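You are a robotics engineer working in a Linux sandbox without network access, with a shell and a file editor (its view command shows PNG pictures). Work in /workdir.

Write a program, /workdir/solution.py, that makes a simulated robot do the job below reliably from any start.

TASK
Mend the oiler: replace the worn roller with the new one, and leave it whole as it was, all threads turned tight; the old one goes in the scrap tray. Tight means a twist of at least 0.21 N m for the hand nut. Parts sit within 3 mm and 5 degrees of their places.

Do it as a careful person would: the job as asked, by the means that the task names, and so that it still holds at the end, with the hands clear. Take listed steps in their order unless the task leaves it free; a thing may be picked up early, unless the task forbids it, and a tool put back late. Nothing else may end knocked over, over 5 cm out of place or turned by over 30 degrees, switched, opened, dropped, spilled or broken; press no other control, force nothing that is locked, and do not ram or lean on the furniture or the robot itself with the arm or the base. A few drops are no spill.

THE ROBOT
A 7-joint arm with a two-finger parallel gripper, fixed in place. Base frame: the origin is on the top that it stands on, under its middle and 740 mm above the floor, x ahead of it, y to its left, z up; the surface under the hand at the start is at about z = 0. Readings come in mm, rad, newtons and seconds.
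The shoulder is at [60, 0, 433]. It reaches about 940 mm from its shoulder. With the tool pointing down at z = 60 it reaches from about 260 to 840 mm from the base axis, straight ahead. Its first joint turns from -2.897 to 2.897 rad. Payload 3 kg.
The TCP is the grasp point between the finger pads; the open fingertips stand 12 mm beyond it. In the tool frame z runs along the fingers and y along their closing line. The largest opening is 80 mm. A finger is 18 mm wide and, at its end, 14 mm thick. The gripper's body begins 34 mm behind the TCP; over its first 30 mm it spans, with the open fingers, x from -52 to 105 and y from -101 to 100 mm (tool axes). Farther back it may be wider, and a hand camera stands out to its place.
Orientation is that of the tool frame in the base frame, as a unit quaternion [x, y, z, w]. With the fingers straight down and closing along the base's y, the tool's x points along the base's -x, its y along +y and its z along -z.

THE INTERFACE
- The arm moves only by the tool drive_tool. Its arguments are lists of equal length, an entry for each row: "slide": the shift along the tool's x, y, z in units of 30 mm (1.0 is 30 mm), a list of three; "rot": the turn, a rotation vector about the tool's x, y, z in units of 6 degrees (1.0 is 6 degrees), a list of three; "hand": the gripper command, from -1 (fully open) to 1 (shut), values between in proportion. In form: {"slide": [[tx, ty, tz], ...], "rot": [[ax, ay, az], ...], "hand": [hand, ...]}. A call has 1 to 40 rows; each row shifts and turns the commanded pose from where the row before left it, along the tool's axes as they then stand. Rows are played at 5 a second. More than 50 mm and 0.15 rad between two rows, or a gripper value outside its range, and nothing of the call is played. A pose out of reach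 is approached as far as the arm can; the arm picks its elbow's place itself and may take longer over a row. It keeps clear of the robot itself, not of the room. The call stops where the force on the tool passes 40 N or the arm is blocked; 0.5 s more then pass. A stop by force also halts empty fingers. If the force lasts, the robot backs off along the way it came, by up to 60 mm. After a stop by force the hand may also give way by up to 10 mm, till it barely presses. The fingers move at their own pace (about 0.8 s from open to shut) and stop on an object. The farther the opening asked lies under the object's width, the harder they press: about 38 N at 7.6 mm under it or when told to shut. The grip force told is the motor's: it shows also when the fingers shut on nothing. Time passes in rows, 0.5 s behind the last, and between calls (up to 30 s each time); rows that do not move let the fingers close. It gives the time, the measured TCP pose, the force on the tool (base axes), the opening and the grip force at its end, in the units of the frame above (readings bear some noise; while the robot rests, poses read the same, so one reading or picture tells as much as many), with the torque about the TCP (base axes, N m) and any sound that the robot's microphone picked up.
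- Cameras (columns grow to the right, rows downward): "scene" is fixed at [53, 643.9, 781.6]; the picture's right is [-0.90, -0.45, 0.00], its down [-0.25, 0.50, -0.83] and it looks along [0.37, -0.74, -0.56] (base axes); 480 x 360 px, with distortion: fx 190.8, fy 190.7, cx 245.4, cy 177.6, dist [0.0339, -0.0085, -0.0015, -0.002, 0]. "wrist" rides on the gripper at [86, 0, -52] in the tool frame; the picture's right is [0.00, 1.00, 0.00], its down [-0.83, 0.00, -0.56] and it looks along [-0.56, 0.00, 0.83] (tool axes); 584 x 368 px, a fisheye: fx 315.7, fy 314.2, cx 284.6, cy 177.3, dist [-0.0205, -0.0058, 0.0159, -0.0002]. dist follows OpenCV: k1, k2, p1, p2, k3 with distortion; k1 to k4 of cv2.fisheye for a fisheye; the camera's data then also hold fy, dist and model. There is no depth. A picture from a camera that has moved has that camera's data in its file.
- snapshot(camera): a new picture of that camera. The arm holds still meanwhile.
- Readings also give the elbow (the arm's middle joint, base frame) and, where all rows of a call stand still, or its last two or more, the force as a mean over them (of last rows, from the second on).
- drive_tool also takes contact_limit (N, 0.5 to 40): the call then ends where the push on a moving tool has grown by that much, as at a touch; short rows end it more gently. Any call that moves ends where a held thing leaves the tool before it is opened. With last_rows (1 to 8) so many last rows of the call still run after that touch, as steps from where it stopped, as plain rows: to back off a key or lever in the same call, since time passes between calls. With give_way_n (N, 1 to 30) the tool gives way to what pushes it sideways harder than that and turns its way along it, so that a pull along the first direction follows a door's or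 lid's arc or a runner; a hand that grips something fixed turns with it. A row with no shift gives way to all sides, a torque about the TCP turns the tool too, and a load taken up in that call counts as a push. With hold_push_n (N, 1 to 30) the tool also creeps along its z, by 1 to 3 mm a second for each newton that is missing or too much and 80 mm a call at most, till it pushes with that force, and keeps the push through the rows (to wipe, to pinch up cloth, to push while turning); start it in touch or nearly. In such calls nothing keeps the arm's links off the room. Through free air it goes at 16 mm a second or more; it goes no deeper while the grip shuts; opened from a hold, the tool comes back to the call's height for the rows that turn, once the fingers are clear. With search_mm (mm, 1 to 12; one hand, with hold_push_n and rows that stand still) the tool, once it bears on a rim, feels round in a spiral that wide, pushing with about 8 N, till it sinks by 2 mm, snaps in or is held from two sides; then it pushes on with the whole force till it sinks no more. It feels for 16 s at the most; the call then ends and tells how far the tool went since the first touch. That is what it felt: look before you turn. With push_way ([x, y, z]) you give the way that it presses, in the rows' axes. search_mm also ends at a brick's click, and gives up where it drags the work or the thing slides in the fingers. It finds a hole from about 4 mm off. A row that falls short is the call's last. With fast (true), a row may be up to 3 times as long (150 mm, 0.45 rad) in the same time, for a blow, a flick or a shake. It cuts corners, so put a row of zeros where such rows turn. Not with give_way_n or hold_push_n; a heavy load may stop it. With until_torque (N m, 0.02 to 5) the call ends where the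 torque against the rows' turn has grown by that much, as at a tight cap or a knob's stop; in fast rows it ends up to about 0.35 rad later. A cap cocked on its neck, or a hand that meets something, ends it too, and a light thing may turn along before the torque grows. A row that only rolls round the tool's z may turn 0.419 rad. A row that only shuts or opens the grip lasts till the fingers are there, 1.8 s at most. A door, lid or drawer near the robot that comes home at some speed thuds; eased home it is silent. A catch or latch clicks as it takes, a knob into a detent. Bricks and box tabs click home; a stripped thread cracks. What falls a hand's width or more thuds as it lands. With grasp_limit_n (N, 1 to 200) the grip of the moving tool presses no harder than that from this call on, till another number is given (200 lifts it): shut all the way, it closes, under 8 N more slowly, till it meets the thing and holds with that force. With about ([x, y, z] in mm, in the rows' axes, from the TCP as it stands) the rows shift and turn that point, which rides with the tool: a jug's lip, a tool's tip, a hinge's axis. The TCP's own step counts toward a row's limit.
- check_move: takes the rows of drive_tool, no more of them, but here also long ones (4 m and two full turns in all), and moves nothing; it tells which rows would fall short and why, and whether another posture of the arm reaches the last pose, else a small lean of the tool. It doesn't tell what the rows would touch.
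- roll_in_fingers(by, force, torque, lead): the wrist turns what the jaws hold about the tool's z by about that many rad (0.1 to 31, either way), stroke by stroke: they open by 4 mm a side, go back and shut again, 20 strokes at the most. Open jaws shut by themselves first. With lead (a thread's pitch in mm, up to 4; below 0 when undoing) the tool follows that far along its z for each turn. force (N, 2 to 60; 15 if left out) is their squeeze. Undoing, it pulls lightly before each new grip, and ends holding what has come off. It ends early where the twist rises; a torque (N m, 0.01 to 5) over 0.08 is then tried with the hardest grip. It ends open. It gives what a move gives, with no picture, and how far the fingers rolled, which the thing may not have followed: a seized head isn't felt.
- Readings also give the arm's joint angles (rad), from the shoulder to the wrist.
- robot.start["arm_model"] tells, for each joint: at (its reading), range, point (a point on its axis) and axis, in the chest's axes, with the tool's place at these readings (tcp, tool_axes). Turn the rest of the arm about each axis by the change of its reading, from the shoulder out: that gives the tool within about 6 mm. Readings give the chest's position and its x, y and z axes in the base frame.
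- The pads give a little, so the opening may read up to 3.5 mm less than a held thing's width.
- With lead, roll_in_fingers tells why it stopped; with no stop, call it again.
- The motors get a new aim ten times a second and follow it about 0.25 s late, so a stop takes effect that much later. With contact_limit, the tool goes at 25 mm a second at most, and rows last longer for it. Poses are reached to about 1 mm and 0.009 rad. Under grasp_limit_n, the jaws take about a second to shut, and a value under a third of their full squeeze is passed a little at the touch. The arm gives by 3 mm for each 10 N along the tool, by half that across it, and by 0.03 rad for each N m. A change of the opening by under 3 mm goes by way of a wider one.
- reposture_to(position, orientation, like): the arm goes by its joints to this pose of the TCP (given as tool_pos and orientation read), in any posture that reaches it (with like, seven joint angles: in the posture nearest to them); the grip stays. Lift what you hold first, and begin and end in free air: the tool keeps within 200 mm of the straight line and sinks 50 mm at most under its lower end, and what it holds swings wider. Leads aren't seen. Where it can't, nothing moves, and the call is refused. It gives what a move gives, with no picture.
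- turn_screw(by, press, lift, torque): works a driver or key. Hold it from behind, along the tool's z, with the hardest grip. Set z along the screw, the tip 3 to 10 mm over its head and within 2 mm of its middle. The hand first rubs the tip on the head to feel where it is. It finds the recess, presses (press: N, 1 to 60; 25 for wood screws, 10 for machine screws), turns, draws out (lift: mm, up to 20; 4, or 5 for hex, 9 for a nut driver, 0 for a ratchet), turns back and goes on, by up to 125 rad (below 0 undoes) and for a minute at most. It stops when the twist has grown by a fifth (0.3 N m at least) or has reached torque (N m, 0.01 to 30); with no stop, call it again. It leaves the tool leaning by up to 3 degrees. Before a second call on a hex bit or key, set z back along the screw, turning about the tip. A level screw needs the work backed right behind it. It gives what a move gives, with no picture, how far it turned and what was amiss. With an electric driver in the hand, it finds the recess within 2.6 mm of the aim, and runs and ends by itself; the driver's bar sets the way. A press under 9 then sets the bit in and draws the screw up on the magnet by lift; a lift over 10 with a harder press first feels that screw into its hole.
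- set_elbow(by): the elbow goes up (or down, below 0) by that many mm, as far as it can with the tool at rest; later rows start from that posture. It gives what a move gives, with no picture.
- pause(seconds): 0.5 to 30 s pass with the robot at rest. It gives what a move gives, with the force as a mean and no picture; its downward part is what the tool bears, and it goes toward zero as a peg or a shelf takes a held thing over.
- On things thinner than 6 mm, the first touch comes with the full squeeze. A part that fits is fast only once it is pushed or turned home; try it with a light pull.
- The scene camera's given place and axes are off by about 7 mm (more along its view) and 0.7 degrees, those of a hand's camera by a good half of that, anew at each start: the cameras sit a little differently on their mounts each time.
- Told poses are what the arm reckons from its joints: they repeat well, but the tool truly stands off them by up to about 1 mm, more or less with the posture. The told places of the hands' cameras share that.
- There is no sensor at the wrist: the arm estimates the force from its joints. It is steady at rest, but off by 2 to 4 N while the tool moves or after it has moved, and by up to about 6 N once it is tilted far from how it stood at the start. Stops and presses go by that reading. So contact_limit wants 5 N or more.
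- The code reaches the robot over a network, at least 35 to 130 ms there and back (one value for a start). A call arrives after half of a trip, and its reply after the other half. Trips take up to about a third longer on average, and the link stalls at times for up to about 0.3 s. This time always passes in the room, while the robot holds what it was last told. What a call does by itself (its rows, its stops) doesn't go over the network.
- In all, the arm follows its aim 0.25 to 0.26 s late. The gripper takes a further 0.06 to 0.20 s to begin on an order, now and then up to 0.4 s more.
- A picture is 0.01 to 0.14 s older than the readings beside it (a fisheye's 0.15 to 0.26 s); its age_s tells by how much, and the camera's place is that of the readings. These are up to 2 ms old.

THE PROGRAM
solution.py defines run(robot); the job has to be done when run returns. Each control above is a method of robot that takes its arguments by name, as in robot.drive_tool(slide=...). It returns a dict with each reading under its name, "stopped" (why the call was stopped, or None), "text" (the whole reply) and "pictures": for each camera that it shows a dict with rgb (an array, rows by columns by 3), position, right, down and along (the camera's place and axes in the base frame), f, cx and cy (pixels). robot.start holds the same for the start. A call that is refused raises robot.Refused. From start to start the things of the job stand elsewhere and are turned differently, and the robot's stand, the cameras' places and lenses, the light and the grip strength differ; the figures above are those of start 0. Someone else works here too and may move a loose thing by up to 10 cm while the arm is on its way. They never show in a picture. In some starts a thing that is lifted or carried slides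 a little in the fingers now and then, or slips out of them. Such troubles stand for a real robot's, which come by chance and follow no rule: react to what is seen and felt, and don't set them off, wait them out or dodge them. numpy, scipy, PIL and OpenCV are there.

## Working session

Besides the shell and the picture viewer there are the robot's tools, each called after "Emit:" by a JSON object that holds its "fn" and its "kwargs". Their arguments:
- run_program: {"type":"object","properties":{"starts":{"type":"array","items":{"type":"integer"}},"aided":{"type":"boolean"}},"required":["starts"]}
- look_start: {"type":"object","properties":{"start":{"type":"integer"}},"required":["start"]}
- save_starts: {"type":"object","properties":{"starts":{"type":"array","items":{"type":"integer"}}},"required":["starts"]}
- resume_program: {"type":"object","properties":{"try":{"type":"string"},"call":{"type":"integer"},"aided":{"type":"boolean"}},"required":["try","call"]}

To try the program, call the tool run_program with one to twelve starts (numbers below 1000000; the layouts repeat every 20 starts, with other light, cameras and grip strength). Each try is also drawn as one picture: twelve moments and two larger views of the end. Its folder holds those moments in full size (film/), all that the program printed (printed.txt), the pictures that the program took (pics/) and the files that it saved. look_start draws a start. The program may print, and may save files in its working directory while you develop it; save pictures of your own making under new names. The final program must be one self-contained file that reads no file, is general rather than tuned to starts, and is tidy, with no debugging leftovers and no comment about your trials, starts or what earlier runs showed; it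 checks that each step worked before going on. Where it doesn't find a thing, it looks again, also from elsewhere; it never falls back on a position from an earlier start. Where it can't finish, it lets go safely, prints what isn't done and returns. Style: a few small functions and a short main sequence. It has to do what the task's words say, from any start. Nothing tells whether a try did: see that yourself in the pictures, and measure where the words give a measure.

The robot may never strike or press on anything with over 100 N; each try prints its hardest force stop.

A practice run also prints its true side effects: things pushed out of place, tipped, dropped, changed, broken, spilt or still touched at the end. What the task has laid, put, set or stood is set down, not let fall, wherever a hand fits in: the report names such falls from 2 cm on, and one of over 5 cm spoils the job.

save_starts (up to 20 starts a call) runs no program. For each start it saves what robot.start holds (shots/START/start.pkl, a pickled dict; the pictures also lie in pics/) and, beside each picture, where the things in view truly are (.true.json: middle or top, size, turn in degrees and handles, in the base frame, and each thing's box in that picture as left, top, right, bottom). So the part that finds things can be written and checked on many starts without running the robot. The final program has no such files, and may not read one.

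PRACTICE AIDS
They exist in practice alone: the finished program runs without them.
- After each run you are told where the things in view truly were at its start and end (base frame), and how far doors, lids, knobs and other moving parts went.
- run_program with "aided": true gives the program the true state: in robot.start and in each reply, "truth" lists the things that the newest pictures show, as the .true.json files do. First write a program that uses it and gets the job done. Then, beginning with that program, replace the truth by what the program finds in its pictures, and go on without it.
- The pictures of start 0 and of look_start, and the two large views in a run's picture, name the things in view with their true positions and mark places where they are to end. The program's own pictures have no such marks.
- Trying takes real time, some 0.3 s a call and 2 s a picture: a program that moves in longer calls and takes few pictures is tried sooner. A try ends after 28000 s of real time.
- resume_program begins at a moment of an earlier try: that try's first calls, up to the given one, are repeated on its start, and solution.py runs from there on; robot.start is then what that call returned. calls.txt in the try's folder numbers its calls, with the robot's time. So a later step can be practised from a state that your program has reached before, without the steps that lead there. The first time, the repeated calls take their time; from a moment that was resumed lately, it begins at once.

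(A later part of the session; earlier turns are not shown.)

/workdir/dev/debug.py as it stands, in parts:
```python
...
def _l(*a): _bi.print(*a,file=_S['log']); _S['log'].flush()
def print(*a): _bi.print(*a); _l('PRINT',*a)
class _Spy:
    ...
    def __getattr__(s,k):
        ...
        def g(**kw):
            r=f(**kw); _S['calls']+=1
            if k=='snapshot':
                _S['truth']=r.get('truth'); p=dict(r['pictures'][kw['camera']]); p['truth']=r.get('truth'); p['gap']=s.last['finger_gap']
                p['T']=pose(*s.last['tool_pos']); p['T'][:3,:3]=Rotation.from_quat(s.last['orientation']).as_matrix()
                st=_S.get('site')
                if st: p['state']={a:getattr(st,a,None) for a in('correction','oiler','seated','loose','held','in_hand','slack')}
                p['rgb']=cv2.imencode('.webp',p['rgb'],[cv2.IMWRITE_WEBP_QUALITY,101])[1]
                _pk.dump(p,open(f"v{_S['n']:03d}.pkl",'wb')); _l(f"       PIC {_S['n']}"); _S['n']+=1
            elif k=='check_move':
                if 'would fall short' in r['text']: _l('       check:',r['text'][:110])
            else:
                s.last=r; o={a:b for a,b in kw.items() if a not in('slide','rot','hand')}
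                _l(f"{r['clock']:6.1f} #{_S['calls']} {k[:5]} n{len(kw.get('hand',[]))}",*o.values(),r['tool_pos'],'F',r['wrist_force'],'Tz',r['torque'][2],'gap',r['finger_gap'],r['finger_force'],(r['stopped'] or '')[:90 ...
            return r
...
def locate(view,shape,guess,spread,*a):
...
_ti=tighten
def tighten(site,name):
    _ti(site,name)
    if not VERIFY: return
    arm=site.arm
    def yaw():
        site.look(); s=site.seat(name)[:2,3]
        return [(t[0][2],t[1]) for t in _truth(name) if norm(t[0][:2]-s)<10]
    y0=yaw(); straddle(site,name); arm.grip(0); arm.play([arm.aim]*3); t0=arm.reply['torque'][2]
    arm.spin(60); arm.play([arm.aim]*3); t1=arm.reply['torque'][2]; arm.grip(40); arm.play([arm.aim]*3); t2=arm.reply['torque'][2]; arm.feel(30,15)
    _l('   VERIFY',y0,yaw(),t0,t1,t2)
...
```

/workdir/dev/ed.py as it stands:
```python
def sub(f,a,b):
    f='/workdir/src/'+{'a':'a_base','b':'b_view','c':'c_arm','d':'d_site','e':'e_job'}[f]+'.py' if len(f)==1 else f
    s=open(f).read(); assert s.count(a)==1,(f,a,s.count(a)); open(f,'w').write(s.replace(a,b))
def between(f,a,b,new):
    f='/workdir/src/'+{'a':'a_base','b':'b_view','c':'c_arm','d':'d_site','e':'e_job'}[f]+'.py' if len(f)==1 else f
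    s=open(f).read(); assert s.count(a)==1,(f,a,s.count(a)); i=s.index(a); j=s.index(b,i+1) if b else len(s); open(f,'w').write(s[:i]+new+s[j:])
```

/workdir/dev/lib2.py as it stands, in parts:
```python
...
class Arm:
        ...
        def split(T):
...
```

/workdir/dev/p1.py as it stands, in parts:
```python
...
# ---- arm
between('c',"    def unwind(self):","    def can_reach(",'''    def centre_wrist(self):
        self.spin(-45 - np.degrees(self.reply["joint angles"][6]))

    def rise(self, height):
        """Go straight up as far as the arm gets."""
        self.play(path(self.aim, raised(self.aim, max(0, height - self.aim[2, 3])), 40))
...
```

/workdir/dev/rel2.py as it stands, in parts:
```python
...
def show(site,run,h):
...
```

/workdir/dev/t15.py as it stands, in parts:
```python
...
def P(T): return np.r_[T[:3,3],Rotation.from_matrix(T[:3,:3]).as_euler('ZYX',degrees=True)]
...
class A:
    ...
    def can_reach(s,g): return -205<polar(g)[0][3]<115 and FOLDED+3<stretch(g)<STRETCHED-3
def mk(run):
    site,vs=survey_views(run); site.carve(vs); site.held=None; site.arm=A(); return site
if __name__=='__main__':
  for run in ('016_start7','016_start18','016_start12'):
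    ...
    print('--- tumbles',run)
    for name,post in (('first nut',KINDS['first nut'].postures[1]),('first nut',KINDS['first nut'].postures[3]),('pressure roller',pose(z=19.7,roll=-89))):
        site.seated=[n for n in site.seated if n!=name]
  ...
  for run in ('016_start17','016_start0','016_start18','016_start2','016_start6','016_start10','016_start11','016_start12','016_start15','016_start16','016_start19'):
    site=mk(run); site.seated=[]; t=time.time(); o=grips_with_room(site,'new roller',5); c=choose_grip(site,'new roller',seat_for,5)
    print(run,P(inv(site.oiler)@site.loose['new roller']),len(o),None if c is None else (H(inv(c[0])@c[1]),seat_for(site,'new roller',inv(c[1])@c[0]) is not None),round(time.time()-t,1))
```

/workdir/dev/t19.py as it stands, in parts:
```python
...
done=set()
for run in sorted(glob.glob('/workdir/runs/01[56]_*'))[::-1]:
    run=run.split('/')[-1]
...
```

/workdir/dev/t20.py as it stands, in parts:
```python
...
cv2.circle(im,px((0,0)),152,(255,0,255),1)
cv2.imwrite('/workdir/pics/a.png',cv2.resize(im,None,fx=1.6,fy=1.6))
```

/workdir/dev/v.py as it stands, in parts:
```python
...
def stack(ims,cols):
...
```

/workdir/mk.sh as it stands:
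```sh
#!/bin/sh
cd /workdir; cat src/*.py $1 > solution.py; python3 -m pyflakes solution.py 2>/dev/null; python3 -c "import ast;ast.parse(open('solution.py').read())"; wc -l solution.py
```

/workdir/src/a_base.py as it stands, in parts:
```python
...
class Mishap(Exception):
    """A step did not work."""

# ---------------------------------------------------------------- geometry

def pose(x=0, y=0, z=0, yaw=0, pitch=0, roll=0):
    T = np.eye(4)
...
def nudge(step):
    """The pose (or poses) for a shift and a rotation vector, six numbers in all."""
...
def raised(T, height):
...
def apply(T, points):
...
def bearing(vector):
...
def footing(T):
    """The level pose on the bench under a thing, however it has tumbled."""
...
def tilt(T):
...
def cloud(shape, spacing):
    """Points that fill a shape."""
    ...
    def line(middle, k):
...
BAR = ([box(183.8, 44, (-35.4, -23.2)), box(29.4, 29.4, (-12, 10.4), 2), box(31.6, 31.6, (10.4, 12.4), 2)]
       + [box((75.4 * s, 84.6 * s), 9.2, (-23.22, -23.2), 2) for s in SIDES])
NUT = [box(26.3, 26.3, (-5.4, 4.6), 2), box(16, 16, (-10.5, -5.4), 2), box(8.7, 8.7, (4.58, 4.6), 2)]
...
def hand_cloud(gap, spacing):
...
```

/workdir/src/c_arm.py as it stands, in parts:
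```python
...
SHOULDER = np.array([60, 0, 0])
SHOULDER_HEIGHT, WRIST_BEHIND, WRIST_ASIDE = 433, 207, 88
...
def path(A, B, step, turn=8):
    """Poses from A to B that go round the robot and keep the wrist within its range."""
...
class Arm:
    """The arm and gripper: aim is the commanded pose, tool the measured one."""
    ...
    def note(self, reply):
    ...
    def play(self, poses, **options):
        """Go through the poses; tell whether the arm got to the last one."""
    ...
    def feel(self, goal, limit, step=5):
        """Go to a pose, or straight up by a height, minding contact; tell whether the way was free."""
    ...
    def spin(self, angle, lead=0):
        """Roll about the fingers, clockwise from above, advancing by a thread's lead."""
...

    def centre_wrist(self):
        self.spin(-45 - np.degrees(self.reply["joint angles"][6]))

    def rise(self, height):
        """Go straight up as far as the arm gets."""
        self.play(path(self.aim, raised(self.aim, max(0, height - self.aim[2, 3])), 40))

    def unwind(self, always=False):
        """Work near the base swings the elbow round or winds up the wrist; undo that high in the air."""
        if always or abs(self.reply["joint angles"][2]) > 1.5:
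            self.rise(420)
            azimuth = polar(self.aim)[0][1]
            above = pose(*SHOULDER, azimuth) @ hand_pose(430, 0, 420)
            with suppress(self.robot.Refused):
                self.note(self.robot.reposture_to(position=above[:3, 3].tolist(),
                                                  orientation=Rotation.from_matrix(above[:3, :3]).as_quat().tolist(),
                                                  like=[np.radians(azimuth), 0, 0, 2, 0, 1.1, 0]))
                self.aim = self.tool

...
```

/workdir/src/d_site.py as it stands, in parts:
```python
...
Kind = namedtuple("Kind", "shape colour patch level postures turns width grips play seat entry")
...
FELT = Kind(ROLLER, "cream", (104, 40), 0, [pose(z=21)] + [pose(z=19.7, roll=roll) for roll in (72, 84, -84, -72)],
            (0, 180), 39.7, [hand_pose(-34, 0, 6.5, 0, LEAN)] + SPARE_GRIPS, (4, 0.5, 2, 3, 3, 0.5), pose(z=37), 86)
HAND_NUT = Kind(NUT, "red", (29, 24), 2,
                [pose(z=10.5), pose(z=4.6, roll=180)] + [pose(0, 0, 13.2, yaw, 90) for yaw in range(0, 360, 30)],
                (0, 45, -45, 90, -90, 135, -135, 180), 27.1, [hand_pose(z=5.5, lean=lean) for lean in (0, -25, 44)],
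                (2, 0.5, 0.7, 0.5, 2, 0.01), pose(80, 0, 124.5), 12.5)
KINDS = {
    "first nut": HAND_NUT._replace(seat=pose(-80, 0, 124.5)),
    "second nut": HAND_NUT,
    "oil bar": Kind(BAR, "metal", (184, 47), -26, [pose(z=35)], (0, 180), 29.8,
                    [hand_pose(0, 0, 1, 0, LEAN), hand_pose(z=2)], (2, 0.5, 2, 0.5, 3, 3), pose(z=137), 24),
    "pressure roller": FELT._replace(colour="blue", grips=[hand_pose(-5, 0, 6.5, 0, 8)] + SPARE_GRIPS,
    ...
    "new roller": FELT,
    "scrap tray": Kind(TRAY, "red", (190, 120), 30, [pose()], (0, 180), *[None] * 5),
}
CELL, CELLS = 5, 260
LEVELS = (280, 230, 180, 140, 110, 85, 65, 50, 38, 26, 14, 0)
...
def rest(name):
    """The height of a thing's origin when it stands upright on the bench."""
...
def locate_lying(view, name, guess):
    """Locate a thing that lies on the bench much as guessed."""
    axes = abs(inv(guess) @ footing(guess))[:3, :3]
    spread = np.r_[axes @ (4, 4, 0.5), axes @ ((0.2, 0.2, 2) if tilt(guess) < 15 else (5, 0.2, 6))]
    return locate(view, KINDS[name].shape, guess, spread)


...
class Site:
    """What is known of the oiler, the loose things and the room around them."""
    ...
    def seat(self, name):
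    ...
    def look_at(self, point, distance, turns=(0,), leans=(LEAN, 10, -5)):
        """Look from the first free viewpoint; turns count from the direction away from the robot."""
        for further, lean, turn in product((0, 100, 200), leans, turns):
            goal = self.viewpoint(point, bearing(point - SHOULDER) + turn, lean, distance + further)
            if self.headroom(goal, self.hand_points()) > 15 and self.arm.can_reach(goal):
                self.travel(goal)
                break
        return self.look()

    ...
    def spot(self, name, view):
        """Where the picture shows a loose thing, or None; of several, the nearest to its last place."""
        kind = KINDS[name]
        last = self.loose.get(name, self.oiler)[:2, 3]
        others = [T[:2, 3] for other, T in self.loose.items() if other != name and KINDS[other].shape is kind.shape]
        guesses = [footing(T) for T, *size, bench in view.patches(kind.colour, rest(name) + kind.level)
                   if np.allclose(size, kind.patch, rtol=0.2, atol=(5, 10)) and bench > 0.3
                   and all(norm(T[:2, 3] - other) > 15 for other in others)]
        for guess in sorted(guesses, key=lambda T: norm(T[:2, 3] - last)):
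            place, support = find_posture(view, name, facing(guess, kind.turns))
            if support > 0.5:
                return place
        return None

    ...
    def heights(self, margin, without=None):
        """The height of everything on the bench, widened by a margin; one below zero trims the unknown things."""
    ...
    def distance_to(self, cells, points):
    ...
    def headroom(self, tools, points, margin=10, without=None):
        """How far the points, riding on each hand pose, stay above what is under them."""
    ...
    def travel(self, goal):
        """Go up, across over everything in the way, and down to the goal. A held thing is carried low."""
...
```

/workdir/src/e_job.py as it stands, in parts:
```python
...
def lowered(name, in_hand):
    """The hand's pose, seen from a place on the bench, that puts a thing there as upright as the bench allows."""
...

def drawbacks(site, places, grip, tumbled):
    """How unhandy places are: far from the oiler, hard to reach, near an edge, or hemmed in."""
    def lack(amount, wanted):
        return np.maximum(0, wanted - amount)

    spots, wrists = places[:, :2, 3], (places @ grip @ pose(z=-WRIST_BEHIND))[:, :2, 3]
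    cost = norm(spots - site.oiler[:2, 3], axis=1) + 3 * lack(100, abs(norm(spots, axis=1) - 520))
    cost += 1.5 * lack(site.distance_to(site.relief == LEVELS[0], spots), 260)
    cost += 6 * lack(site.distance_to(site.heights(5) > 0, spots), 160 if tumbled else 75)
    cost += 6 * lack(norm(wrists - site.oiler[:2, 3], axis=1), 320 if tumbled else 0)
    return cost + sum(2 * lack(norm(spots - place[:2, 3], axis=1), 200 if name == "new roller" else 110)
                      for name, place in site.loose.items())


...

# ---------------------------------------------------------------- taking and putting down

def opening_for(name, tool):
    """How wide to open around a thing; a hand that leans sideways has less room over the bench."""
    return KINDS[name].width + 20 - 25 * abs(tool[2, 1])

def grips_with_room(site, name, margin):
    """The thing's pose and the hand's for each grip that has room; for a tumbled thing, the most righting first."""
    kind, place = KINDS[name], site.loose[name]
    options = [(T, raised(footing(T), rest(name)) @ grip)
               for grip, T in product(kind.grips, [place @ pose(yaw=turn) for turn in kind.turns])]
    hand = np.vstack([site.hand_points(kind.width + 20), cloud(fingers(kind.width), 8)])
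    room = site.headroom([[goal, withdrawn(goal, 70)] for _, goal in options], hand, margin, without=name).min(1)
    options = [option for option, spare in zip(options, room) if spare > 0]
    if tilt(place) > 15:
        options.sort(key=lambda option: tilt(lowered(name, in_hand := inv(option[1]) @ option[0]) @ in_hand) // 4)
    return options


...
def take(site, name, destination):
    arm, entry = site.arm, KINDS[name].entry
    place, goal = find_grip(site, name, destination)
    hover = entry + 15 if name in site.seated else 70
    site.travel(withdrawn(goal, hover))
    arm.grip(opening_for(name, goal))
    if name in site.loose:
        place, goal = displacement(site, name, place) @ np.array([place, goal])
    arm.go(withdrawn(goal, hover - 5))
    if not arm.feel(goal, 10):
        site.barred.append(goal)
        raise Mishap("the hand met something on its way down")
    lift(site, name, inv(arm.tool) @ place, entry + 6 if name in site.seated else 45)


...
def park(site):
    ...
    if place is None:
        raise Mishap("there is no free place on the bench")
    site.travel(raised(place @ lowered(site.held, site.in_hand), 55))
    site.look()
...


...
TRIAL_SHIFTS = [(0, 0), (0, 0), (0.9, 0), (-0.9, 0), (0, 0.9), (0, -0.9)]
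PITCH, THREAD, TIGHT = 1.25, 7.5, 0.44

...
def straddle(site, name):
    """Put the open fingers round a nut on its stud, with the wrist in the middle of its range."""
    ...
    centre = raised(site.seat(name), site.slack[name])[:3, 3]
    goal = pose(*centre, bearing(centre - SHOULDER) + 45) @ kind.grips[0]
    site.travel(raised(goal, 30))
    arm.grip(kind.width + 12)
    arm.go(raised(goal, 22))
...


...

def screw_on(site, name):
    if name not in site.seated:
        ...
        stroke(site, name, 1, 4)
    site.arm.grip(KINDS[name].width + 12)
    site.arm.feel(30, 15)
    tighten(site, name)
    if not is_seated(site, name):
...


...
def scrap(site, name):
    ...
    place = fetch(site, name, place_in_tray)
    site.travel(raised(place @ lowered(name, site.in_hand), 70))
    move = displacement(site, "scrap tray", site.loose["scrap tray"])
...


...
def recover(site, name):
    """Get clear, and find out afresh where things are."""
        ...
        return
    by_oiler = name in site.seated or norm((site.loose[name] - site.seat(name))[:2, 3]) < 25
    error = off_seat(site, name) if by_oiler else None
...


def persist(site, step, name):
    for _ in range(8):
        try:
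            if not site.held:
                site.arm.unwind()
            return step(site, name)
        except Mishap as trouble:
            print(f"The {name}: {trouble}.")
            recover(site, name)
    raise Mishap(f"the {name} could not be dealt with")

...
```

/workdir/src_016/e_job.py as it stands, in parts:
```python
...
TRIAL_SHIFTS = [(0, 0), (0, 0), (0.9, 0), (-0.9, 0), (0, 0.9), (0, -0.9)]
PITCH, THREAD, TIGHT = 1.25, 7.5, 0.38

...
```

```bash
cd /workdir/dev; cat > p2.py <<'E'
from ed import *
sub('d',"rtol=0.2, atol=(5, 10)","rtol=0.22, atol=(5, 10)")
between('e',"def drawbacks(","\n\n# ------",'''def drawbacks(site, name, places, grip, tumbled):
    """How unhandy places are: far from the hand, hard to reach, near an edge, or hemmed in.

    Nuts are kept well out, so that the heavy parts are not carried over them.
    """
    def lack(amount, wanted):
        return np.maximum(0, wanted - amount)

    spots, wrists = places[:, :2, 3], (places @ grip @ pose(z=-WRIST_BEHIND))[:, :2, 3]
    cost = norm(spots - site.arm.aim[:2, 3], axis=1) + 3 * lack(100, abs(norm(spots, axis=1) - 520))
    cost += 1.5 * lack(site.distance_to(site.relief == LEVELS[0], spots), 200)
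    cost += 6 * lack(site.distance_to(site.heights(5) > 0, spots), 160 if tumbled else 60)
    cost += 6 * lack(norm(wrists - site.oiler[:2, 3], axis=1), 320 if tumbled else 0)
    cost += 3 * lack(norm(spots - site.oiler[:2, 3], axis=1), 270 if KINDS[name].shape is NUT else 0)
    return cost + 2 * lack(norm(spots - site.loose.get("new roller", site.oiler)[:2, 3], axis=1), 200)


def place_on_bench(site, name, in_hand):
    """The handiest free place where the thing can be taken up again; or None."""
    kind, grip, hand = KINDS[name], lowered(name, in_hand), hand_cloud(KINDS[name].width + 20, 25)
    points = np.vstack([cloud(kind.shape, 12) + [0, 0, 2], apply(grip, hand), apply(kind.grips[0], hand)])
    steps = range(-400, 401, 20)
    grid = np.array(list(product(steps, steps, [rest(name)], [0], [0], (0, 90, -90, 180))))
    places = site.oiler @ nudge(grid)
    cost = drawbacks(site, name, places, grip, tilt(grip @ in_hand) > 5 or tilt(grip) < 148) + abs(grid[:, 5]) / 2
    free = (site.headroom(places, points, 20) > 0) & (norm(places[:, :2, 3], axis=1) > 350)
    return next((place for place in places[free][np.argsort(cost[free])[:200]]
                 if site.can_reach(place @ grip) and site.can_reach(place @ kind.grips[0])), None)
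''')
E
python3 p2.py; cat > t21.py <<'E'
from t15 import *
from multiprocessing import Pool
runs={}
for run in sorted(glob.glob('/workdir/runs/01[56]_*')+glob.glob('/workdir/runs/021_*')):
    run=run.split('/')[-1]; runs[int(run[9:])%20]=run
def one(k):
    run=runs[k]; site=mk(run); row=[]; t=time.time()
    for name in ('first nut','second nut','oil bar','pressure roller'):
        site.arm.aim=site.seat(name); site.seated.remove(name); pl=place_on_bench(site,name,inv(KINDS[name].grips[0]))
        site.loose[name]=pl; row.append(P(inv(site.oiler)@pl)[[0,1,3]].round().astype(int).tolist())
    im=show(site,'x',site.heights(0)); org=site.oiler[:2,3]-CELL*CELLS/2
    def px(p): return int((p[0]-org[0])/CELL*2),int(CELLS*2-(p[1]-org[1])/CELL*2)
    for n,T in site.loose.items():
        if 'nut' in n: cv2.circle(im,px(T[:2,3]),6,(0,0,255),-1)
        else: cv2.line(im,px(site.oiler[:2,3]),px(T[:2,3]),(255,255,255) if n in('new roller','scrap tray') else (0,255,0),1)
    site.seated=[]; site.arm.aim=site.loose.pop('new roller'); pl=place_on_bench(site,'new roller',inv(FELT.grips[0]))
    if pl is not None: cv2.line(im,px((pl@pose(-70))[:2,3]),px((pl@pose(70))[:2,3]),(0,255,255),3)
    cv2.circle(im,px((0,0)),140,(255,0,255),1); cv2.circle(im,px((0,0)),280,(255,0,255),1)
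    im=im[70:-70,70:-70].copy(); cv2.putText(im,str(k),(5,20),0,.7,(255,255,255),2)
    print(k,row,round(time.time()-t,1)); return im
if __name__=='__main__':
    cv2.setNumThreads(0)
    with Pool(4) as p: ims=p.map(one,sorted(runs))
    cv2.imwrite('/workdir/pics/a.png',stack(ims,5))
E
nproc; OMP_NUM_THREADS=1 OPENBLAS_NUM_THREADS=1 python3 t21.py
```

```text
2
2 [[-340, -240, 0], [-120, 220, 0], [20, 160, 0], [-160, 100, 0]] 5.4
3 [[-140, -220, 0], [60, -200, 0], [-60, -160, 0], [-160, 100, 0]] 5.1
10 [[220, 160, 0], [200, 80, 0], [20, 160, 0], [80, -140, 90]] 4.6
11 [[220, 160, 0], [260, 80, 0], [120, 160, -90], [240, 0, 0]] 6.0
4 [[-240, 120, 0], [120, -220, 0], [120, -120, 0], [-160, 100, 90]] 5.5
5 [[-80, -220, 0], [120, -220, 0], [20, -160, 0], [160, -100, -90]] 4.3
14 [[160, -200, 0], [180, -120, 0], [0, -160, 0], [-280, 280, 0]] 5.1
15 [[-240, 120, 0], [-260, 200, 0], [0, -160, 0], [-160, -100, 0]] 4.8
6 [[-320, 220, 0], [120, -220, 0], [0, -160, 0], [160, -100, 0]] 5.3
7 [[-140, -220, 0], [60, -200, 0], [-60, -160, 0], [-180, -80, 0]] 4.6
12 [[-240, -120, 0], [-180, -200, 0], [-40, -160, 0], [-220, -20, 0]] 4.5
13 [[-260, 80, 0], [-240, 160, 0], [-180, 60, 90], [80, -180, 0]] 5.3
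16 [[-220, 160, 0], [80, -200, 0], [-160, 100, 180], [20, -140, 90]] 2.7
17 [[160, -200, 0], [180, -120, 0], [0, -160, 0], [240, -60, 0]] 2.9
0 [[-260, 180, 0], [180, -160, 0], [-20, -160, 0], [120, -220, 90]] 5.2
1 [[-260, 200, 0], [-140, -220, 0], [0, -160, 0], [0, 140, 90]] 4.3
8 [[-140, -160, 0], [60, -200, 0], [-40, -160, 90], [-160, -80, 0]] 5.2
9 [[180, 200, 0], [100, 220, 0], [20, 160, 0], [180, 100, 0]] 5.7
18 [[120, -220, 0], [140, -140, 0], [0, -160, 0], [200, -80, 0]] 2.5
19 [[-240, 40, 0], [-120, -220, 0], [0, -160, 0], [-160, -100, 0]] 2.4
```

View /workdir/pics/a.png

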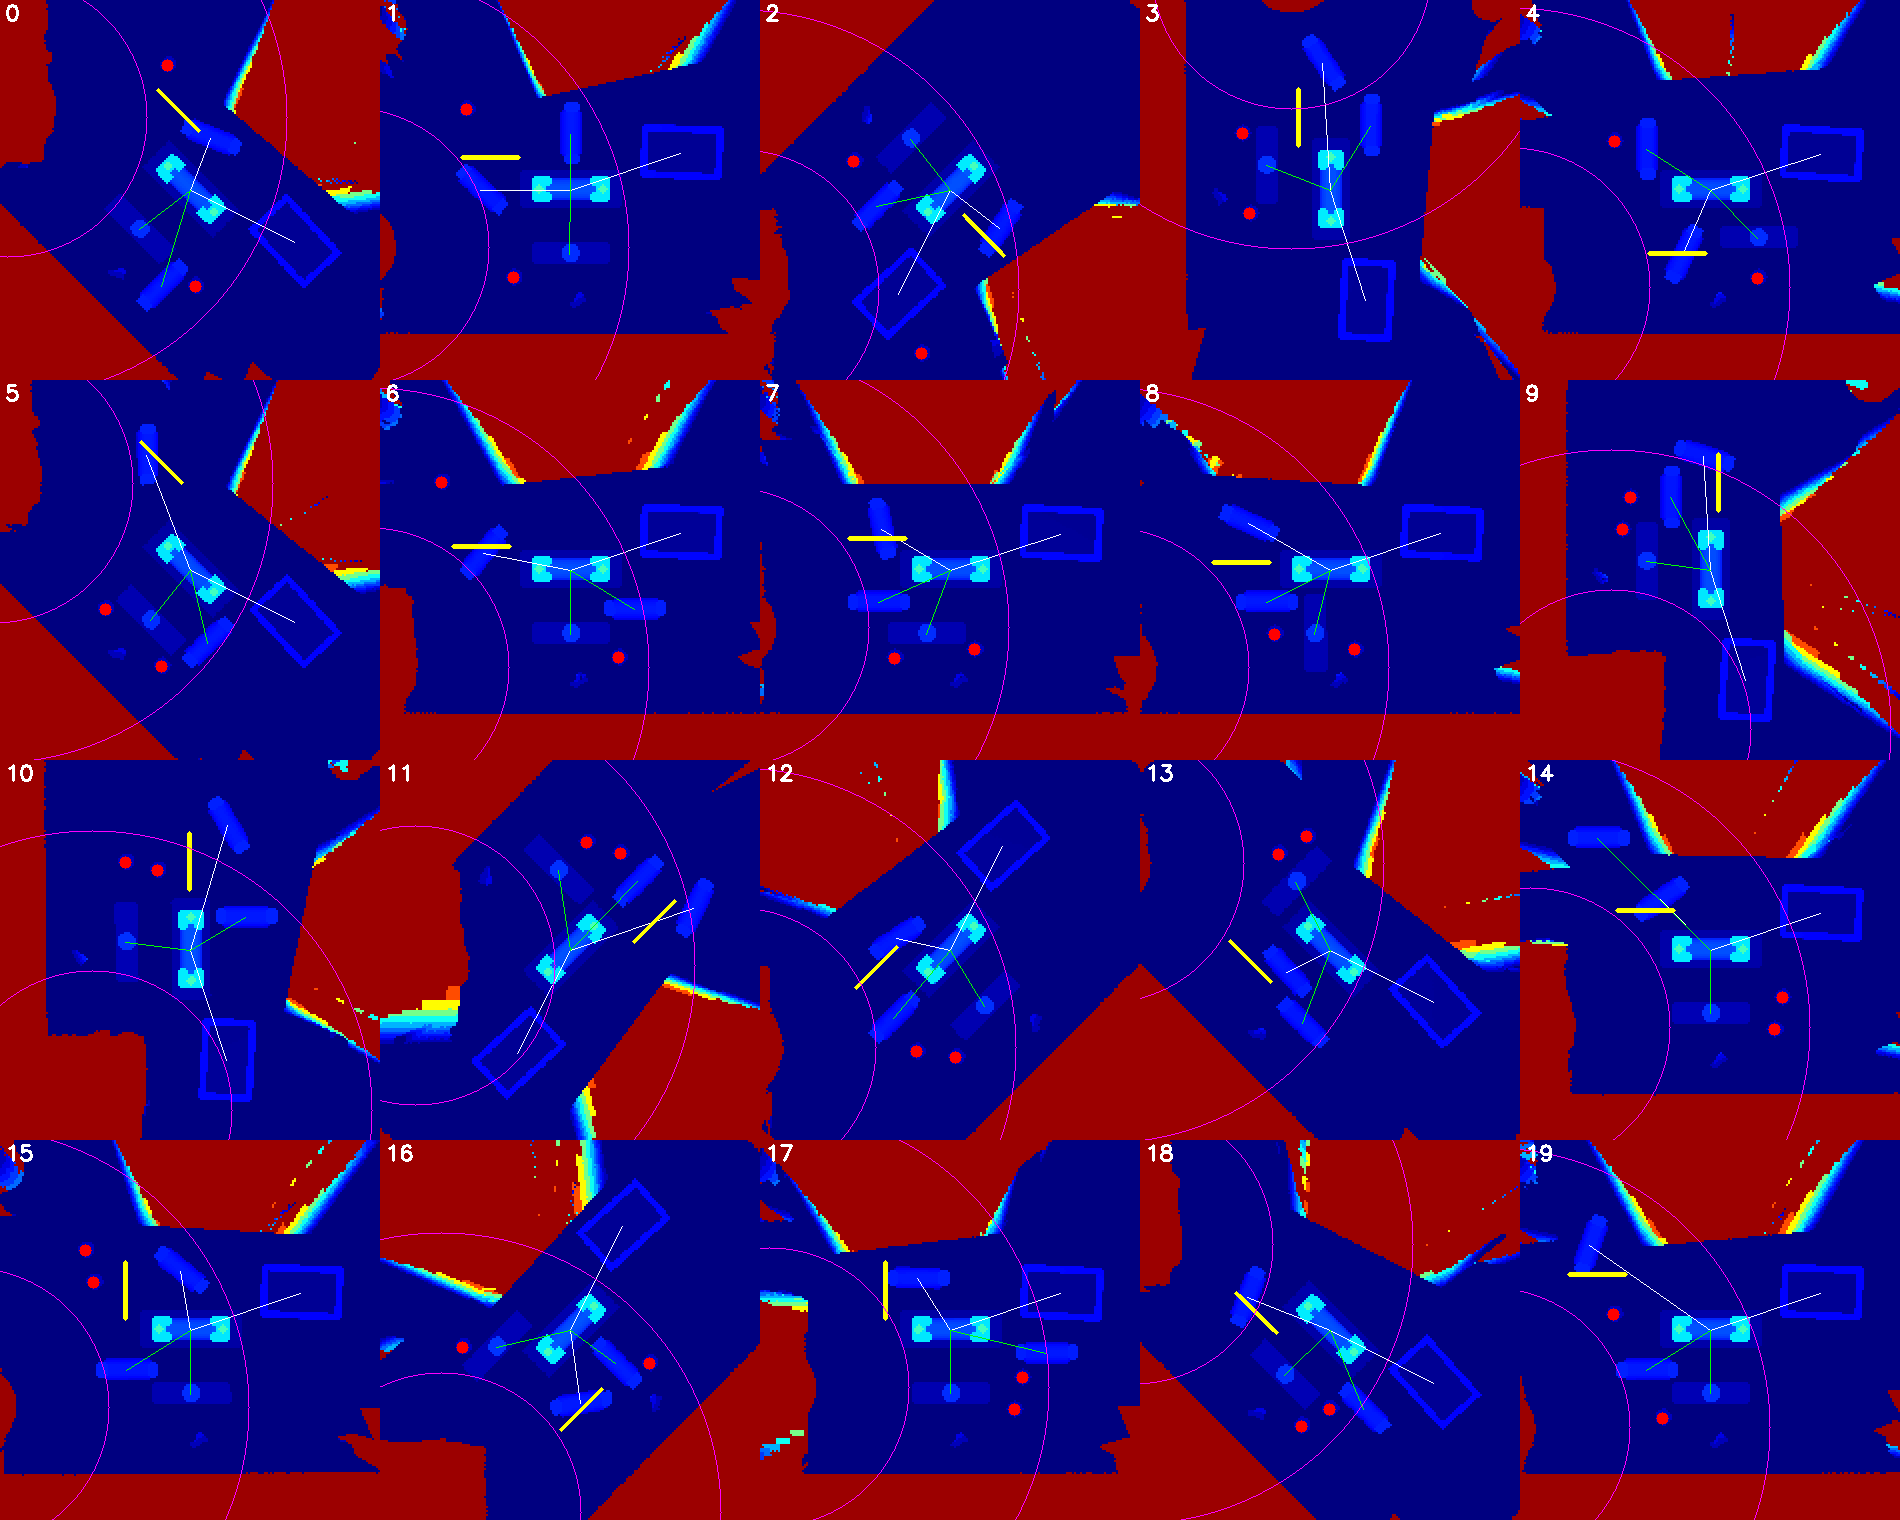

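```bash
cd /workdir/dev; for b in 014 015 016 021; do python3 slips.py $b 2>&1 | sed 's/array//g'; done; grep -n "def drawbacks" -A18 ../src/e_job.py
```

```text
014_start11 second nut [469.  236.7  67.6] ([470.0, 234.0, 8.0], 0, 'dist', 3, 'oil', ([198.,  77.]))
014_start11 new roller [544.  227.3  86.5] ([568.0, 250.0, 21.0], 0, 'dist', 33, 'oil', ([279.,  19.]))
014_start13 oil bar [407.6  52.3  92.6] ([412.0, 61.0, 24.0], 0, 'dist', 10, 'oil', ([-302.,   89.]))
014_start13 worn roller [ 342.9 -307.1   70.7] ([325.0, -286.0, 21.0], 0, 'dist', 28, 'oil', ([-118., -218.]))
014_start13 new roller [ 425.7 -305.1   72.4] ([447.0, -326.0, 21.0], 0, 'dist', 30, 'oil', ([  -3., -160.]))
014_start4 first nut [359.6 383.3 140.2] ([373.0, 368.0, 8.0], 0, 'dist', 20, 'oil', ([-127.,  124.]))
014_start7 new roller [315.3 224.   54. ] ([348.0, 192.0, 20.0], 85, 'dist', 46, 'oil', ([-202.,   47.]))
015_start13 new roller [ 417.8 -297.8  175. ] None
015_start4 first nut [358.4 383.8  28.6] ([354.0, 386.0, 8.0], 0, 'dist', 5, 'oil', ([-146.,  141.]))
015_start4 pressure roller [429.9 107.3 168. ] ([420.0, -51.0, 21.0], 0, 'dist', 159, 'oil', ([ -79., -296.]))
015_start7 worn roller [754.1 216.7 171. ] ([732.0, 234.0, 20.0], 101, 'dist', 28, 'oil', ([182.,  89.]))
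016_start10 pressure roller [ 25.7 514.1  81.8] ([139.0, 762.0, -719.0], 0, 'dist', 273, 'oil', ([363., 107.]))
016_start12 new roller [374.3 256.3  60.6] ([399.0, 272.0, 21.0], 0, 'dist', 29, 'oil', ([-76., 115.]))
016_start12 second nut [505.6  46.2  56.2] ([505.0, 47.0, 8.0], 0, 'dist', 1, 'oil', ([-161., -118.]))
016_start16 new roller [315.3 328.7 170.5] ([345.0, 274.0, 21.0], 0, 'dist', 62, 'oil', ([-112., -145.]))
016_start16 new roller [314.3 309.2 170.2] ([327.0, 276.0, 21.0], 0, 'dist', 36, 'oil', ([-123., -131.]))
016_start16 oil bar [ 46.9 443.1 330.6] ([-1.0, 413.0, 24.0], 0, 'dist', 57, 'oil', ([-258.,  198.]))
016_start7 second nut [428.9 -14.7  69.7] ([464.0, 3.0, 8.0], 180, 'dist', 39, 'oil', ([ -86., -142.]))
016_start7 pressure roller [644.9 -54.1  61.1] ([650.0, -56.0, 21.0], 0, 'dist', 5, 'oil', ([ 100., -202.]))
021_start20 first nut [ 483.1 -378.7  156.8] ([478.0, -336.0, 8.0], 0, 'dist', 43, 'oil', ([126., -94.]))
021_start21 pressure roller [284.8 344.8 210.1] ([374.0, 208.0, 20.0], 87, 'dist', 163, 'oil', ([-176.,   63.]))
021_start24 second nut [578.6 244.6 157.1] ([601.0, 177.0, 8.0], 0, 'dist', 71, 'oil', ([102., -67.]))
021_start27 pressure roller [310.3 216.7  83.2] ([312.0, 273.0, 20.0], 115, 'dist', 56, 'oil', ([-238.,  129.]))
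021_start29 oil bar [155.6 532.3 176.1] ([68.0, 487.0, 34.0], 7, 'dist', 99, 'oil', ([ 88., 177.]))
021_start33 first nut [424.8 -78.6 159.6] ([473.0, -35.0, 8.0], 180, 'dist', 65, 'oil', ([-191.,   66.]))
39:def drawbacks(site, name, places, grip, tumbled):
40-    """How unhandy places are: far from the hand, hard to reach, near an edge, or hemmed in.
41-
42-    Nuts are kept well out, so that the heavy parts are not carried over them.
43-    """
44-    def lack(amount, wanted):
45-        return np.maximum(0, wanted - amount)
46-
47-    spots, wrists = places[:, :2, 3], (places @ grip @ pose(z=-WRIST_BEHIND))[:, :2, 3]
48-    cost = norm(spots - site.arm.aim[:2, 3], axis=1) + 3 * lack(100, abs(norm(spots, axis=1) - 520))
49-    cost += 1.5 * lack(site.distance_to(site.relief == LEVELS[0], spots), 200)
50-    cost += 6 * lack(site.distance_to(site.heights(5) > 0, spots), 160 if tumbled else 60)
51-    cost += 6 * lack(norm(wrists - site.oiler[:2, 3], axis=1), 320 if tumbled else 0)
52-    cost += 3 * lack(norm(spots - site.oiler[:2, 3], axis=1), 270 if KINDS[name].shape is NUT else 0)
53-    return cost + 2 * lack(norm(spots - site.loose.get("new roller", site.oiler)[:2, 3], axis=1), 200)
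54-
55-
56-def place_on_bench(site, name, in_hand):
57-    """The handiest free place where the thing can be taken up again; or None."""
```

```bash
cd /workdir/dev; cat > p3.py <<'E'
from ed import *
between('e',"    spots, wrists = places[:, :2, 3]","\n\ndef place_on_bench",'''    def away(T):
        return norm(spots - T[:2, 3], axis=1)

    spots, wrists = places[:, :2, 3], (places @ grip @ pose(z=-WRIST_BEHIND))[:, :2, 3]
    cost = away(site.arm.aim) + 3 * lack(100, abs(norm(spots, axis=1) - 520))
    cost += 1.5 * lack(site.distance_to(site.relief == LEVELS[0], spots), 260)
    cost += 6 * lack(site.distance_to(site.heights(5) > 0, spots), 160 if tumbled else 60)
    cost += 6 * lack(norm(wrists - site.oiler[:2, 3], axis=1), 320 if tumbled else 0)
    cost += 3 * lack(away(site.oiler), 270 if name in NUTS else 0)
    return cost + sum(2 * lack(away(T), 180 if other == "new roller" else 140) for other, T in site.loose.items()
                      if name not in NUTS or other not in NUTS)
''')
sub('d','CELL, CELLS = 5, 260','NUTS = ("first nut", "second nut")\nCELL, CELLS = 5, 260')
E
python3 p3.py; OMP_NUM_THREADS=1 OPENBLAS_NUM_THREADS=1 python3 t21.py >/dev/null; python3 -c "
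import cv2; i=cv2.imread('/workdir/pics/a.png'); cv2.imwrite('/workdir/pics/a.png',cv2.resize(i,None,fx=.7,fy=.7,interpolation=cv2.INTER_AREA))"
```

```text
(no output)
```

View /workdir/pics/a.png

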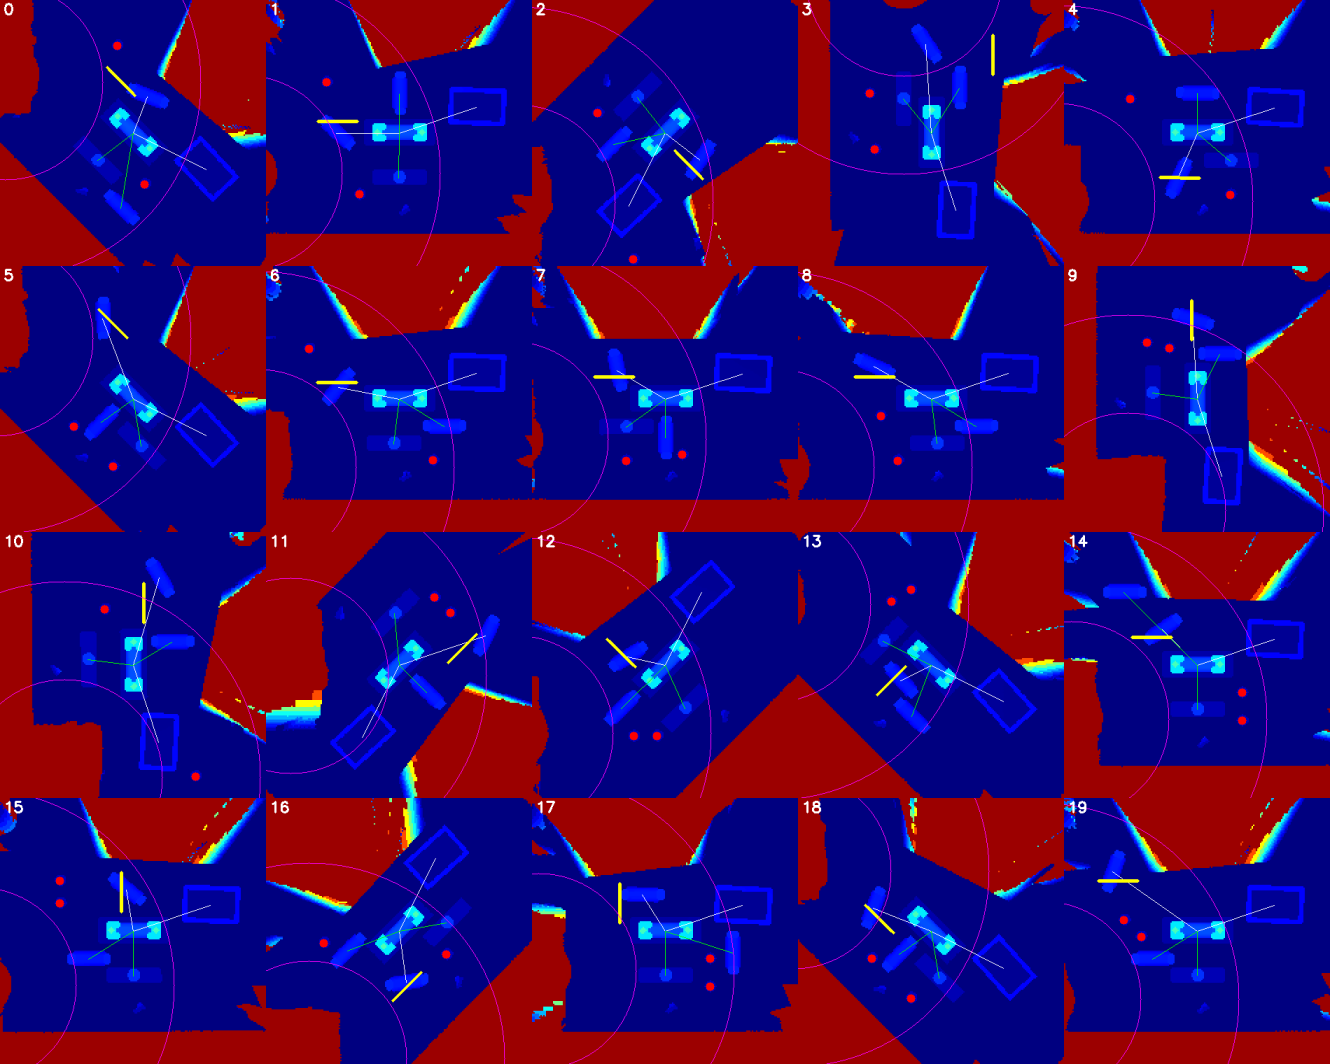

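```bash
cd /workdir; python3 - <<'E'
import pickle,glob
s=pickle.load(open(sorted(glob.glob('shots/*/start.pkl'))[0],'rb'))
m=s['arm_model']; print(type(m)); print(m if not isinstance(m,dict) else {k:(v if k!='joints' else [(j['range']) for j in v]) for k,v in m.items()})
E
sed -n '272,276p' runs/021_start27/calls.txt | cut -c1-300; cat dev/prep.py dev/exp_flip.py | head -50
```

```text
<class 'dict'>
{'at': [-0.96569, -0.39968, -0.00873, 2.53963, -0.00367, 1.00147, -0.9697], 'range': [[-2.86234, 2.86234], [-1.72788, 1.72788], [-2.86234, 2.86234], [0.10472, 3.03687], [-2.86234, 2.86234], [-0.57596, 3.12414], [-3.64774, 2.07694]], 'point': [[60.0, 0.0, 0.0], [60.0, 0.0, 0.0], [-9.9, 101.1, 291.1], [32.7, 38.2, 323.2], [239.9, -265.8, 185.7], [239.9, -265.8, 185.7], [289.6, -338.5, 78.7]], 'axis': [[0.0, 0.0, 1.0], [0.8225, 0.5688, 0.0], [-0.2213, 0.32, 0.9212], [0.827, 0.5622, 0.0034], [0.475, -0.6956, -0.539], [0.8259, 0.5638, 0.0003], [0.0003, 0.0001, -1.0]], 'slides': [False, False, False, False, False, False, False], 'tcp': [289.6, -338.4, -21.3], 'tool_axes': [[-1.0, 0.002, -0.0003], [0.002, 1.0, 0.0001], [0.0003, 0.0001, -1.0]]}
272 487.0 s check_move
273 487.1 s check_move
274 491.9 s drive_tool
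275 492.0 s snapshot
276 492.3 s check_move
# prep.py run pic  -> resume.pkl (site state just at that picture)
from rel2 import *
run,n=sys.argv[1],int(sys.argv[2]); site,vs=survey_views(run); site.carve(vs); v=getview(run,n)
st=dict(v.state); st.update(relief=site.relief,votes=site.votes,camera_in_tool=inv(v.tool)@v.camera,gauged=True)
pickle.dump(st,open('/workdir/dev/resume.pkl','wb')); print(st['seated'],list(st['loose']),st['held'])

def restore(robot):
    site=Site(robot); site.__dict__.update(_pk.load(open('/workdir/dev/resume.pkl','rb'))); site.arm.opening=0 if site.held else site.arm.gap
    return site
def forced(site,name,grip,low):
    global lowered
    kind=KINDS[name]; real=lowered
    KINDS[name]=kind._replace(grips=[grip]); take(site,name,place_on_bench); KINDS[name]=kind
    lowered=lambda n,ih: low
    park(site); lowered=real; site.search(name); _l('TUMBLED',name)
def ready(site,name):
    fetch(site,name,seat_for); _l('READY',name); park(site); site.search(name)
def _run(robot):
    site=restore(robot); recover(site,'second nut')
    if site.held: park(site)
    forced(site,'new roller',hand_pose(0,lean=0,roll=22)@pose(z=-8.5),hand_pose(0,lean=0,roll=-33)@pose(z=-8.5))
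    persist(site,ready,'new roller')
    forced(site,'first nut',hand_pose(z=5.5,lean=-25),hand_pose(z=4,lean=48))
    persist(site,ready,'first nut'); persist(site,ready,'second nut')
```

```bash
cd /workdir/dev; ls ../runs/015_start7 | grep -v "^v[0-9]"; cat > p4.py <<'E'
from ed import *
between('c',"    def unwind(self, always=False):","            self.rise(420)",'''    def unwind(self):
        """Work near the base can swing the elbow round or take a joint to its end; undo that high in the air."""
        joints = np.array(self.reply["joint angles"])
        if abs(joints[2]) > 1.5 or abs(joints[:, None] - self.robot.start["arm_model"]["range"]).min() < 0.15:
''')
sub('c','''    def rise(self, height):
        """Go straight up as far as the arm gets."""
        self.play(path(self.aim, raised(self.aim, max(0, height - self.aim[2, 3])), 40))

''','')
sub('c',"            self.rise(420)\n","            self.play(path(self.aim, raised(self.aim, 420 - self.aim[2, 3]), 40))\n")
sub('d','''count from the direction away from the robot."""
''','''count from the direction away from the robot."""
        if not self.held:
            self.arm.unwind()
''')
# bar propped on something
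sub('d','''Kind(BAR, "metal", (184, 47), -26, [pose(z=35)], (0, 180), 29.8,
''','''Kind(BAR, "metal", (184, 47), -26, [pose(z=35), pose(z=44, pitch=6), pose(z=44, pitch=-6)],
                    (0, 180), 29.8,
''')
sub('d','''    spread = np.r_[axes @ (4, 4, 0.5), axes @ ((0.2, 0.2, 2) if tilt(guess) < 15 else (5, 0.2, 6))]
    return locate(view, KINDS[name].shape, guess, spread)''',
'''    flat, propped, tumbled = (4, 4, 0.5, 0.2, 0.2, 2), (4, 4, 2, 3, 2, 3), (4, 4, 0.5, 5, 0.2, 6)
    shift, turn = np.split(np.array(flat if tilt(guess) < 2 else propped if tilt(guess) < 15 else tumbled), 2)
    return locate(view, KINDS[name].shape, guess, np.r_[axes @ shift, axes @ turn])''')
sub('e',"raised(footing(T), rest(name)) @ grip)","raised(footing(T), max(rest(name), T[2, 3])) @ grip)")
sub('e','''    kind = KINDS[name]
    if name in site.seated:
        places''','''    kind = KINDS[name]
    site.arm.unwind()
    if name in site.seated:
        places''')
sub('e','''    goal = pose(*centre, bearing(centre - SHOULDER) + 45) @ kind.grips[0]
''','''    goal = pose(*centre, bearing(centre - SHOULDER) + 45) @ kind.grips[0]
    arm.unwind()
''')
sub('e',"PITCH, THREAD, TIGHT = 1.25, 7.5, 0.44","PITCH, THREAD, TIGHT = 1.25, 7.5, 0.38")
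between('e',"def tighten(","def screw_on(",'''def stand_off(arm):
    arm.grip(HAND_NUT.width + 12)
    arm.feel(30, 15)
    arm.spin(-45 - np.degrees(arm.reply["joint angles"][6]))


def tighten(site, name):
    """Roll a nut on until the wrist feels it come tight, then nip it up with the hardest grip.

    Only a rise of the twist can be felt, so a nut that showed none is eased off before the next try.
    """
    arm, site.slack[name] = site.arm, 0.5
    for _ in range(6):
        straddle(site, name)
        arm.note(arm.robot.roll_in_fingers(by=8, force=25, lead=PITCH, torque=TIGHT))
        arm.aim, is_tight = arm.tool, "rose to the torque" in (arm.reply["stopped"] or "")
        stand_off(arm)
        straddle(site, name)
        arm.grip(0)
        arm.spin(50 if is_tight else -70)
        stand_off(arm)
        if is_tight:
            return
    raise Mishap("it did not come tight")


''')
sub('c','''    def centre_wrist(self):
        self.spin(-45 - np.degrees(self.reply["joint angles"][6]))

''','')
sub('e','''    site.arm.grip(KINDS[name].width + 12)
    site.arm.feel(30, 15)
''','''    stand_off(site.arm)
''')
sub('e',"def stand_off(arm):\n",'def stand_off(arm):\n    """Let go of a nut, rise, and wind the wrist back to the middle of its range."""\n')
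sub('e',"norm((site.loose[name] - site.seat(name))[:2, 3]) < 25","norm((site.loose.get(name, site.seat(name)) - site.seat(name))[:2, 3]) < 25")
sub('e','''    by_oiler = name in site.seated or norm((site.loose.get(name, site.seat(name)) - site.seat(name))[:2, 3]) < 25
''','''    by_oiler = name not in site.loose or norm((site.loose[name] - site.seat(name))[:2, 3]) < 25
''')
between('e',"def persist(","    raise Mishap(f\"the {name} could not",'''def persist(site, step, name):
    for attempt in range(8):
        try:
            if attempt:
                recover(site, name)
            return step(site, name)
        except Mishap as trouble:
            print(f"The {name}: {trouble}.")
''')
sub('e',"site.travel(raised(place @ lowered(site.held, site.in_hand), 55))","site.travel(raised(place @ lowered(site.held, site.in_hand), CARRY))")
sub('e',"site.travel(raised(place @ lowered(name, site.in_hand), 70))","site.travel(raised(place @ lowered(name, site.in_hand), CARRY))")
sub('e',"entry + 6 if name in site.seated else 45)","entry + 6 if name in site.seated else CARRY)")
sub('e',"# ---------------------------------------------------------------- taking and putting down\n","# ---------------------------------------------------------------- taking and putting down\n\nCARRY = 45\n\n")
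E
python3 p4.py; cd ..; sed -i "s/'q37',r\['joint angles'\]\[2\],r\['joint angles'\]\[6\]/'q37',r['joint angles'][2],r['joint angles'][6],np.round(r['joint angles'],1) if k!='drive_tool' or len(kw['hand'])>12 else ''/" dev/debug.py; cat > dev/exp_stuck.py <<'E'

def restore(robot):
    site=Site(robot); site.__dict__.update(_pk.load(open('/workdir/dev/resume.pkl','rb'))); site.arm.opening=0 if site.held else site.arm.gap
    return site
def _run(robot):
    arm=Arm(robot); _l(robot.start['joint angles'], list(robot.start))
    robot.start['arm_model']={'range':[[-2.86234, 2.86234], [-1.72788, 1.72788], [-2.86234, 2.86234], [0.10472, 3.03687], [-2.86234, 2.86234], [-0.57596, 3.12414], [-3.64774, 2.07694]]}
    arm.opening=arm.gap
    arm.unwind(); _l(arm.reply['joint angles'],arm.reply['text'])
E
./mk.sh "dev/debug.py dev/exp_stuck.py"
```

```text
calls.txt
film
film.png
fits.pkl
log.txt
pics
printed.txt
relief.pkl
solution.py
1327 solution.py
```

Emit:
{"fn": "resume_program", "kwargs": {"try": "021_start27", "call": 274, "aided": true}}

```text
start 27: the program ran to its end; ended at 498 s after 2 calls; force stops 1, the hardest at 40 N; side effects: none; picture: runs/022_start27/film.png
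truly, at the start (base frame, mm): new roller middle [378.0, 247.0, 21.0], turned 102.0 degrees; pressure roller middle [550.0, 145.0, 79.0], turned 0.0 degrees; oil bar middle [550.0, 145.0, 126.0], turned 0.0 degrees; hand nut middle [470.0, 145.0, 122.0], turned 0.0 degrees; hand nut middle [630.0, 145.0, 122.0], turned 0.0 degrees; worn roller middle [550.0, 145.0, 37.0], turned 0.0 degrees; scrap tray top [825.0, 235.0, 4.0], turned -3.0 degrees; leaflet middle [489.0, 454.0, 133.0], turned 0.0 degrees; pawl middle [569.0, -130.0, 14.0], turned 1.0 degrees
truly, at the end (base frame, mm): new roller middle [550.0, 145.0, 37.0], turned 0.0 degrees; pressure roller middle [312.0, 273.0, 20.0], turned 0.0 degrees; oil bar middle [670.0, 25.0, 24.0], turned 0.0 degrees; hand nut middle [550.0, -15.0, 8.0], turned -16.0 degrees; hand nut middle [410.0, 4.0, 8.0], turned 59.0 degrees; worn roller middle [815.0, 233.0, 25.0], turned 177.0 degrees; scrap tray top [825.0, 235.0, 4.0], turned -3.0 degrees; leaflet middle [489.0, 454.0, 133.0], turned 0.0 degrees
END real 602 cpu 1
```

```bash
cd /workdir; cat runs/022_start27/log.txt | cut -c1-600
```

```text
[1.002, 0.487, -0.744, 2.463, -2.213, -0.518, 0.468] ['stopped', 'text', 'clock', 'tool_pos', 'orientation', 'wrist_force', 'torque', 'finger_gap', 'finger_force', 'joint angles', 'elbow', "joints allow a turn about the tool's z of", 'chest position', 'chest axes', 'stops so far', 'truth', 'pictures', 'arm_model']
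 493.5 #1 drive n7 [349.4, 159.5, 235.5] F [0.0, 0.8, -0.5] Tz -0.18 gap 15.0 0.0  OUT q37 -0.312 1.148  
 498.1 #2 repos n0 [436.59136603812374, 207.55467478604265, 420.0] [-0.24920486100067907, 0.9684507923759638, 1.5259396767822135e-17, 5.930050815074709e-17] [np.float64(0.503718252136408), 0, 0, 2, 0, 1.1, 0] [436.8, 207.8, 419.7] F [0.4, 1.6, 0.5] Tz -0.3 gap 15.0 0.1   q37 0.162 -0.056 [ 0.3 -0.3  0.2  2.5  0.1  1.  -0.1] 
[0.333, -0.344, 0.162, 2.463, 0.066, 1.023, -0.056] clock: 498.1
tool_pos: [436.8, 207.8, 419.7]
orientation: [-0.251, 0.968, 0.001, -0.001]
wrist_force: [0.4, 1.6, 0.5]
torque: [-0.27, -0.14, -0.3]
finger_gap: 15.0
finger_force: 0.1
joint angles: [0.333, -0.344, 0.162, 2.463, 0.066, 1.023, -0.056]
elbow: [27.0, 3.0, 758.1]
chest position: [0.0, -0.1, 432.9]
chest axes: [[1.0, 0.0, 0.0], [0.0, 1.0, 0.0], [0.0, 0.0, 1.0]]
stops so far: 1, the hardest at 40 N
```

```bash
cd /workdir; ./mk.sh dev/debug.py; cp -r src src_023
```

```text
1318 solution.py
```

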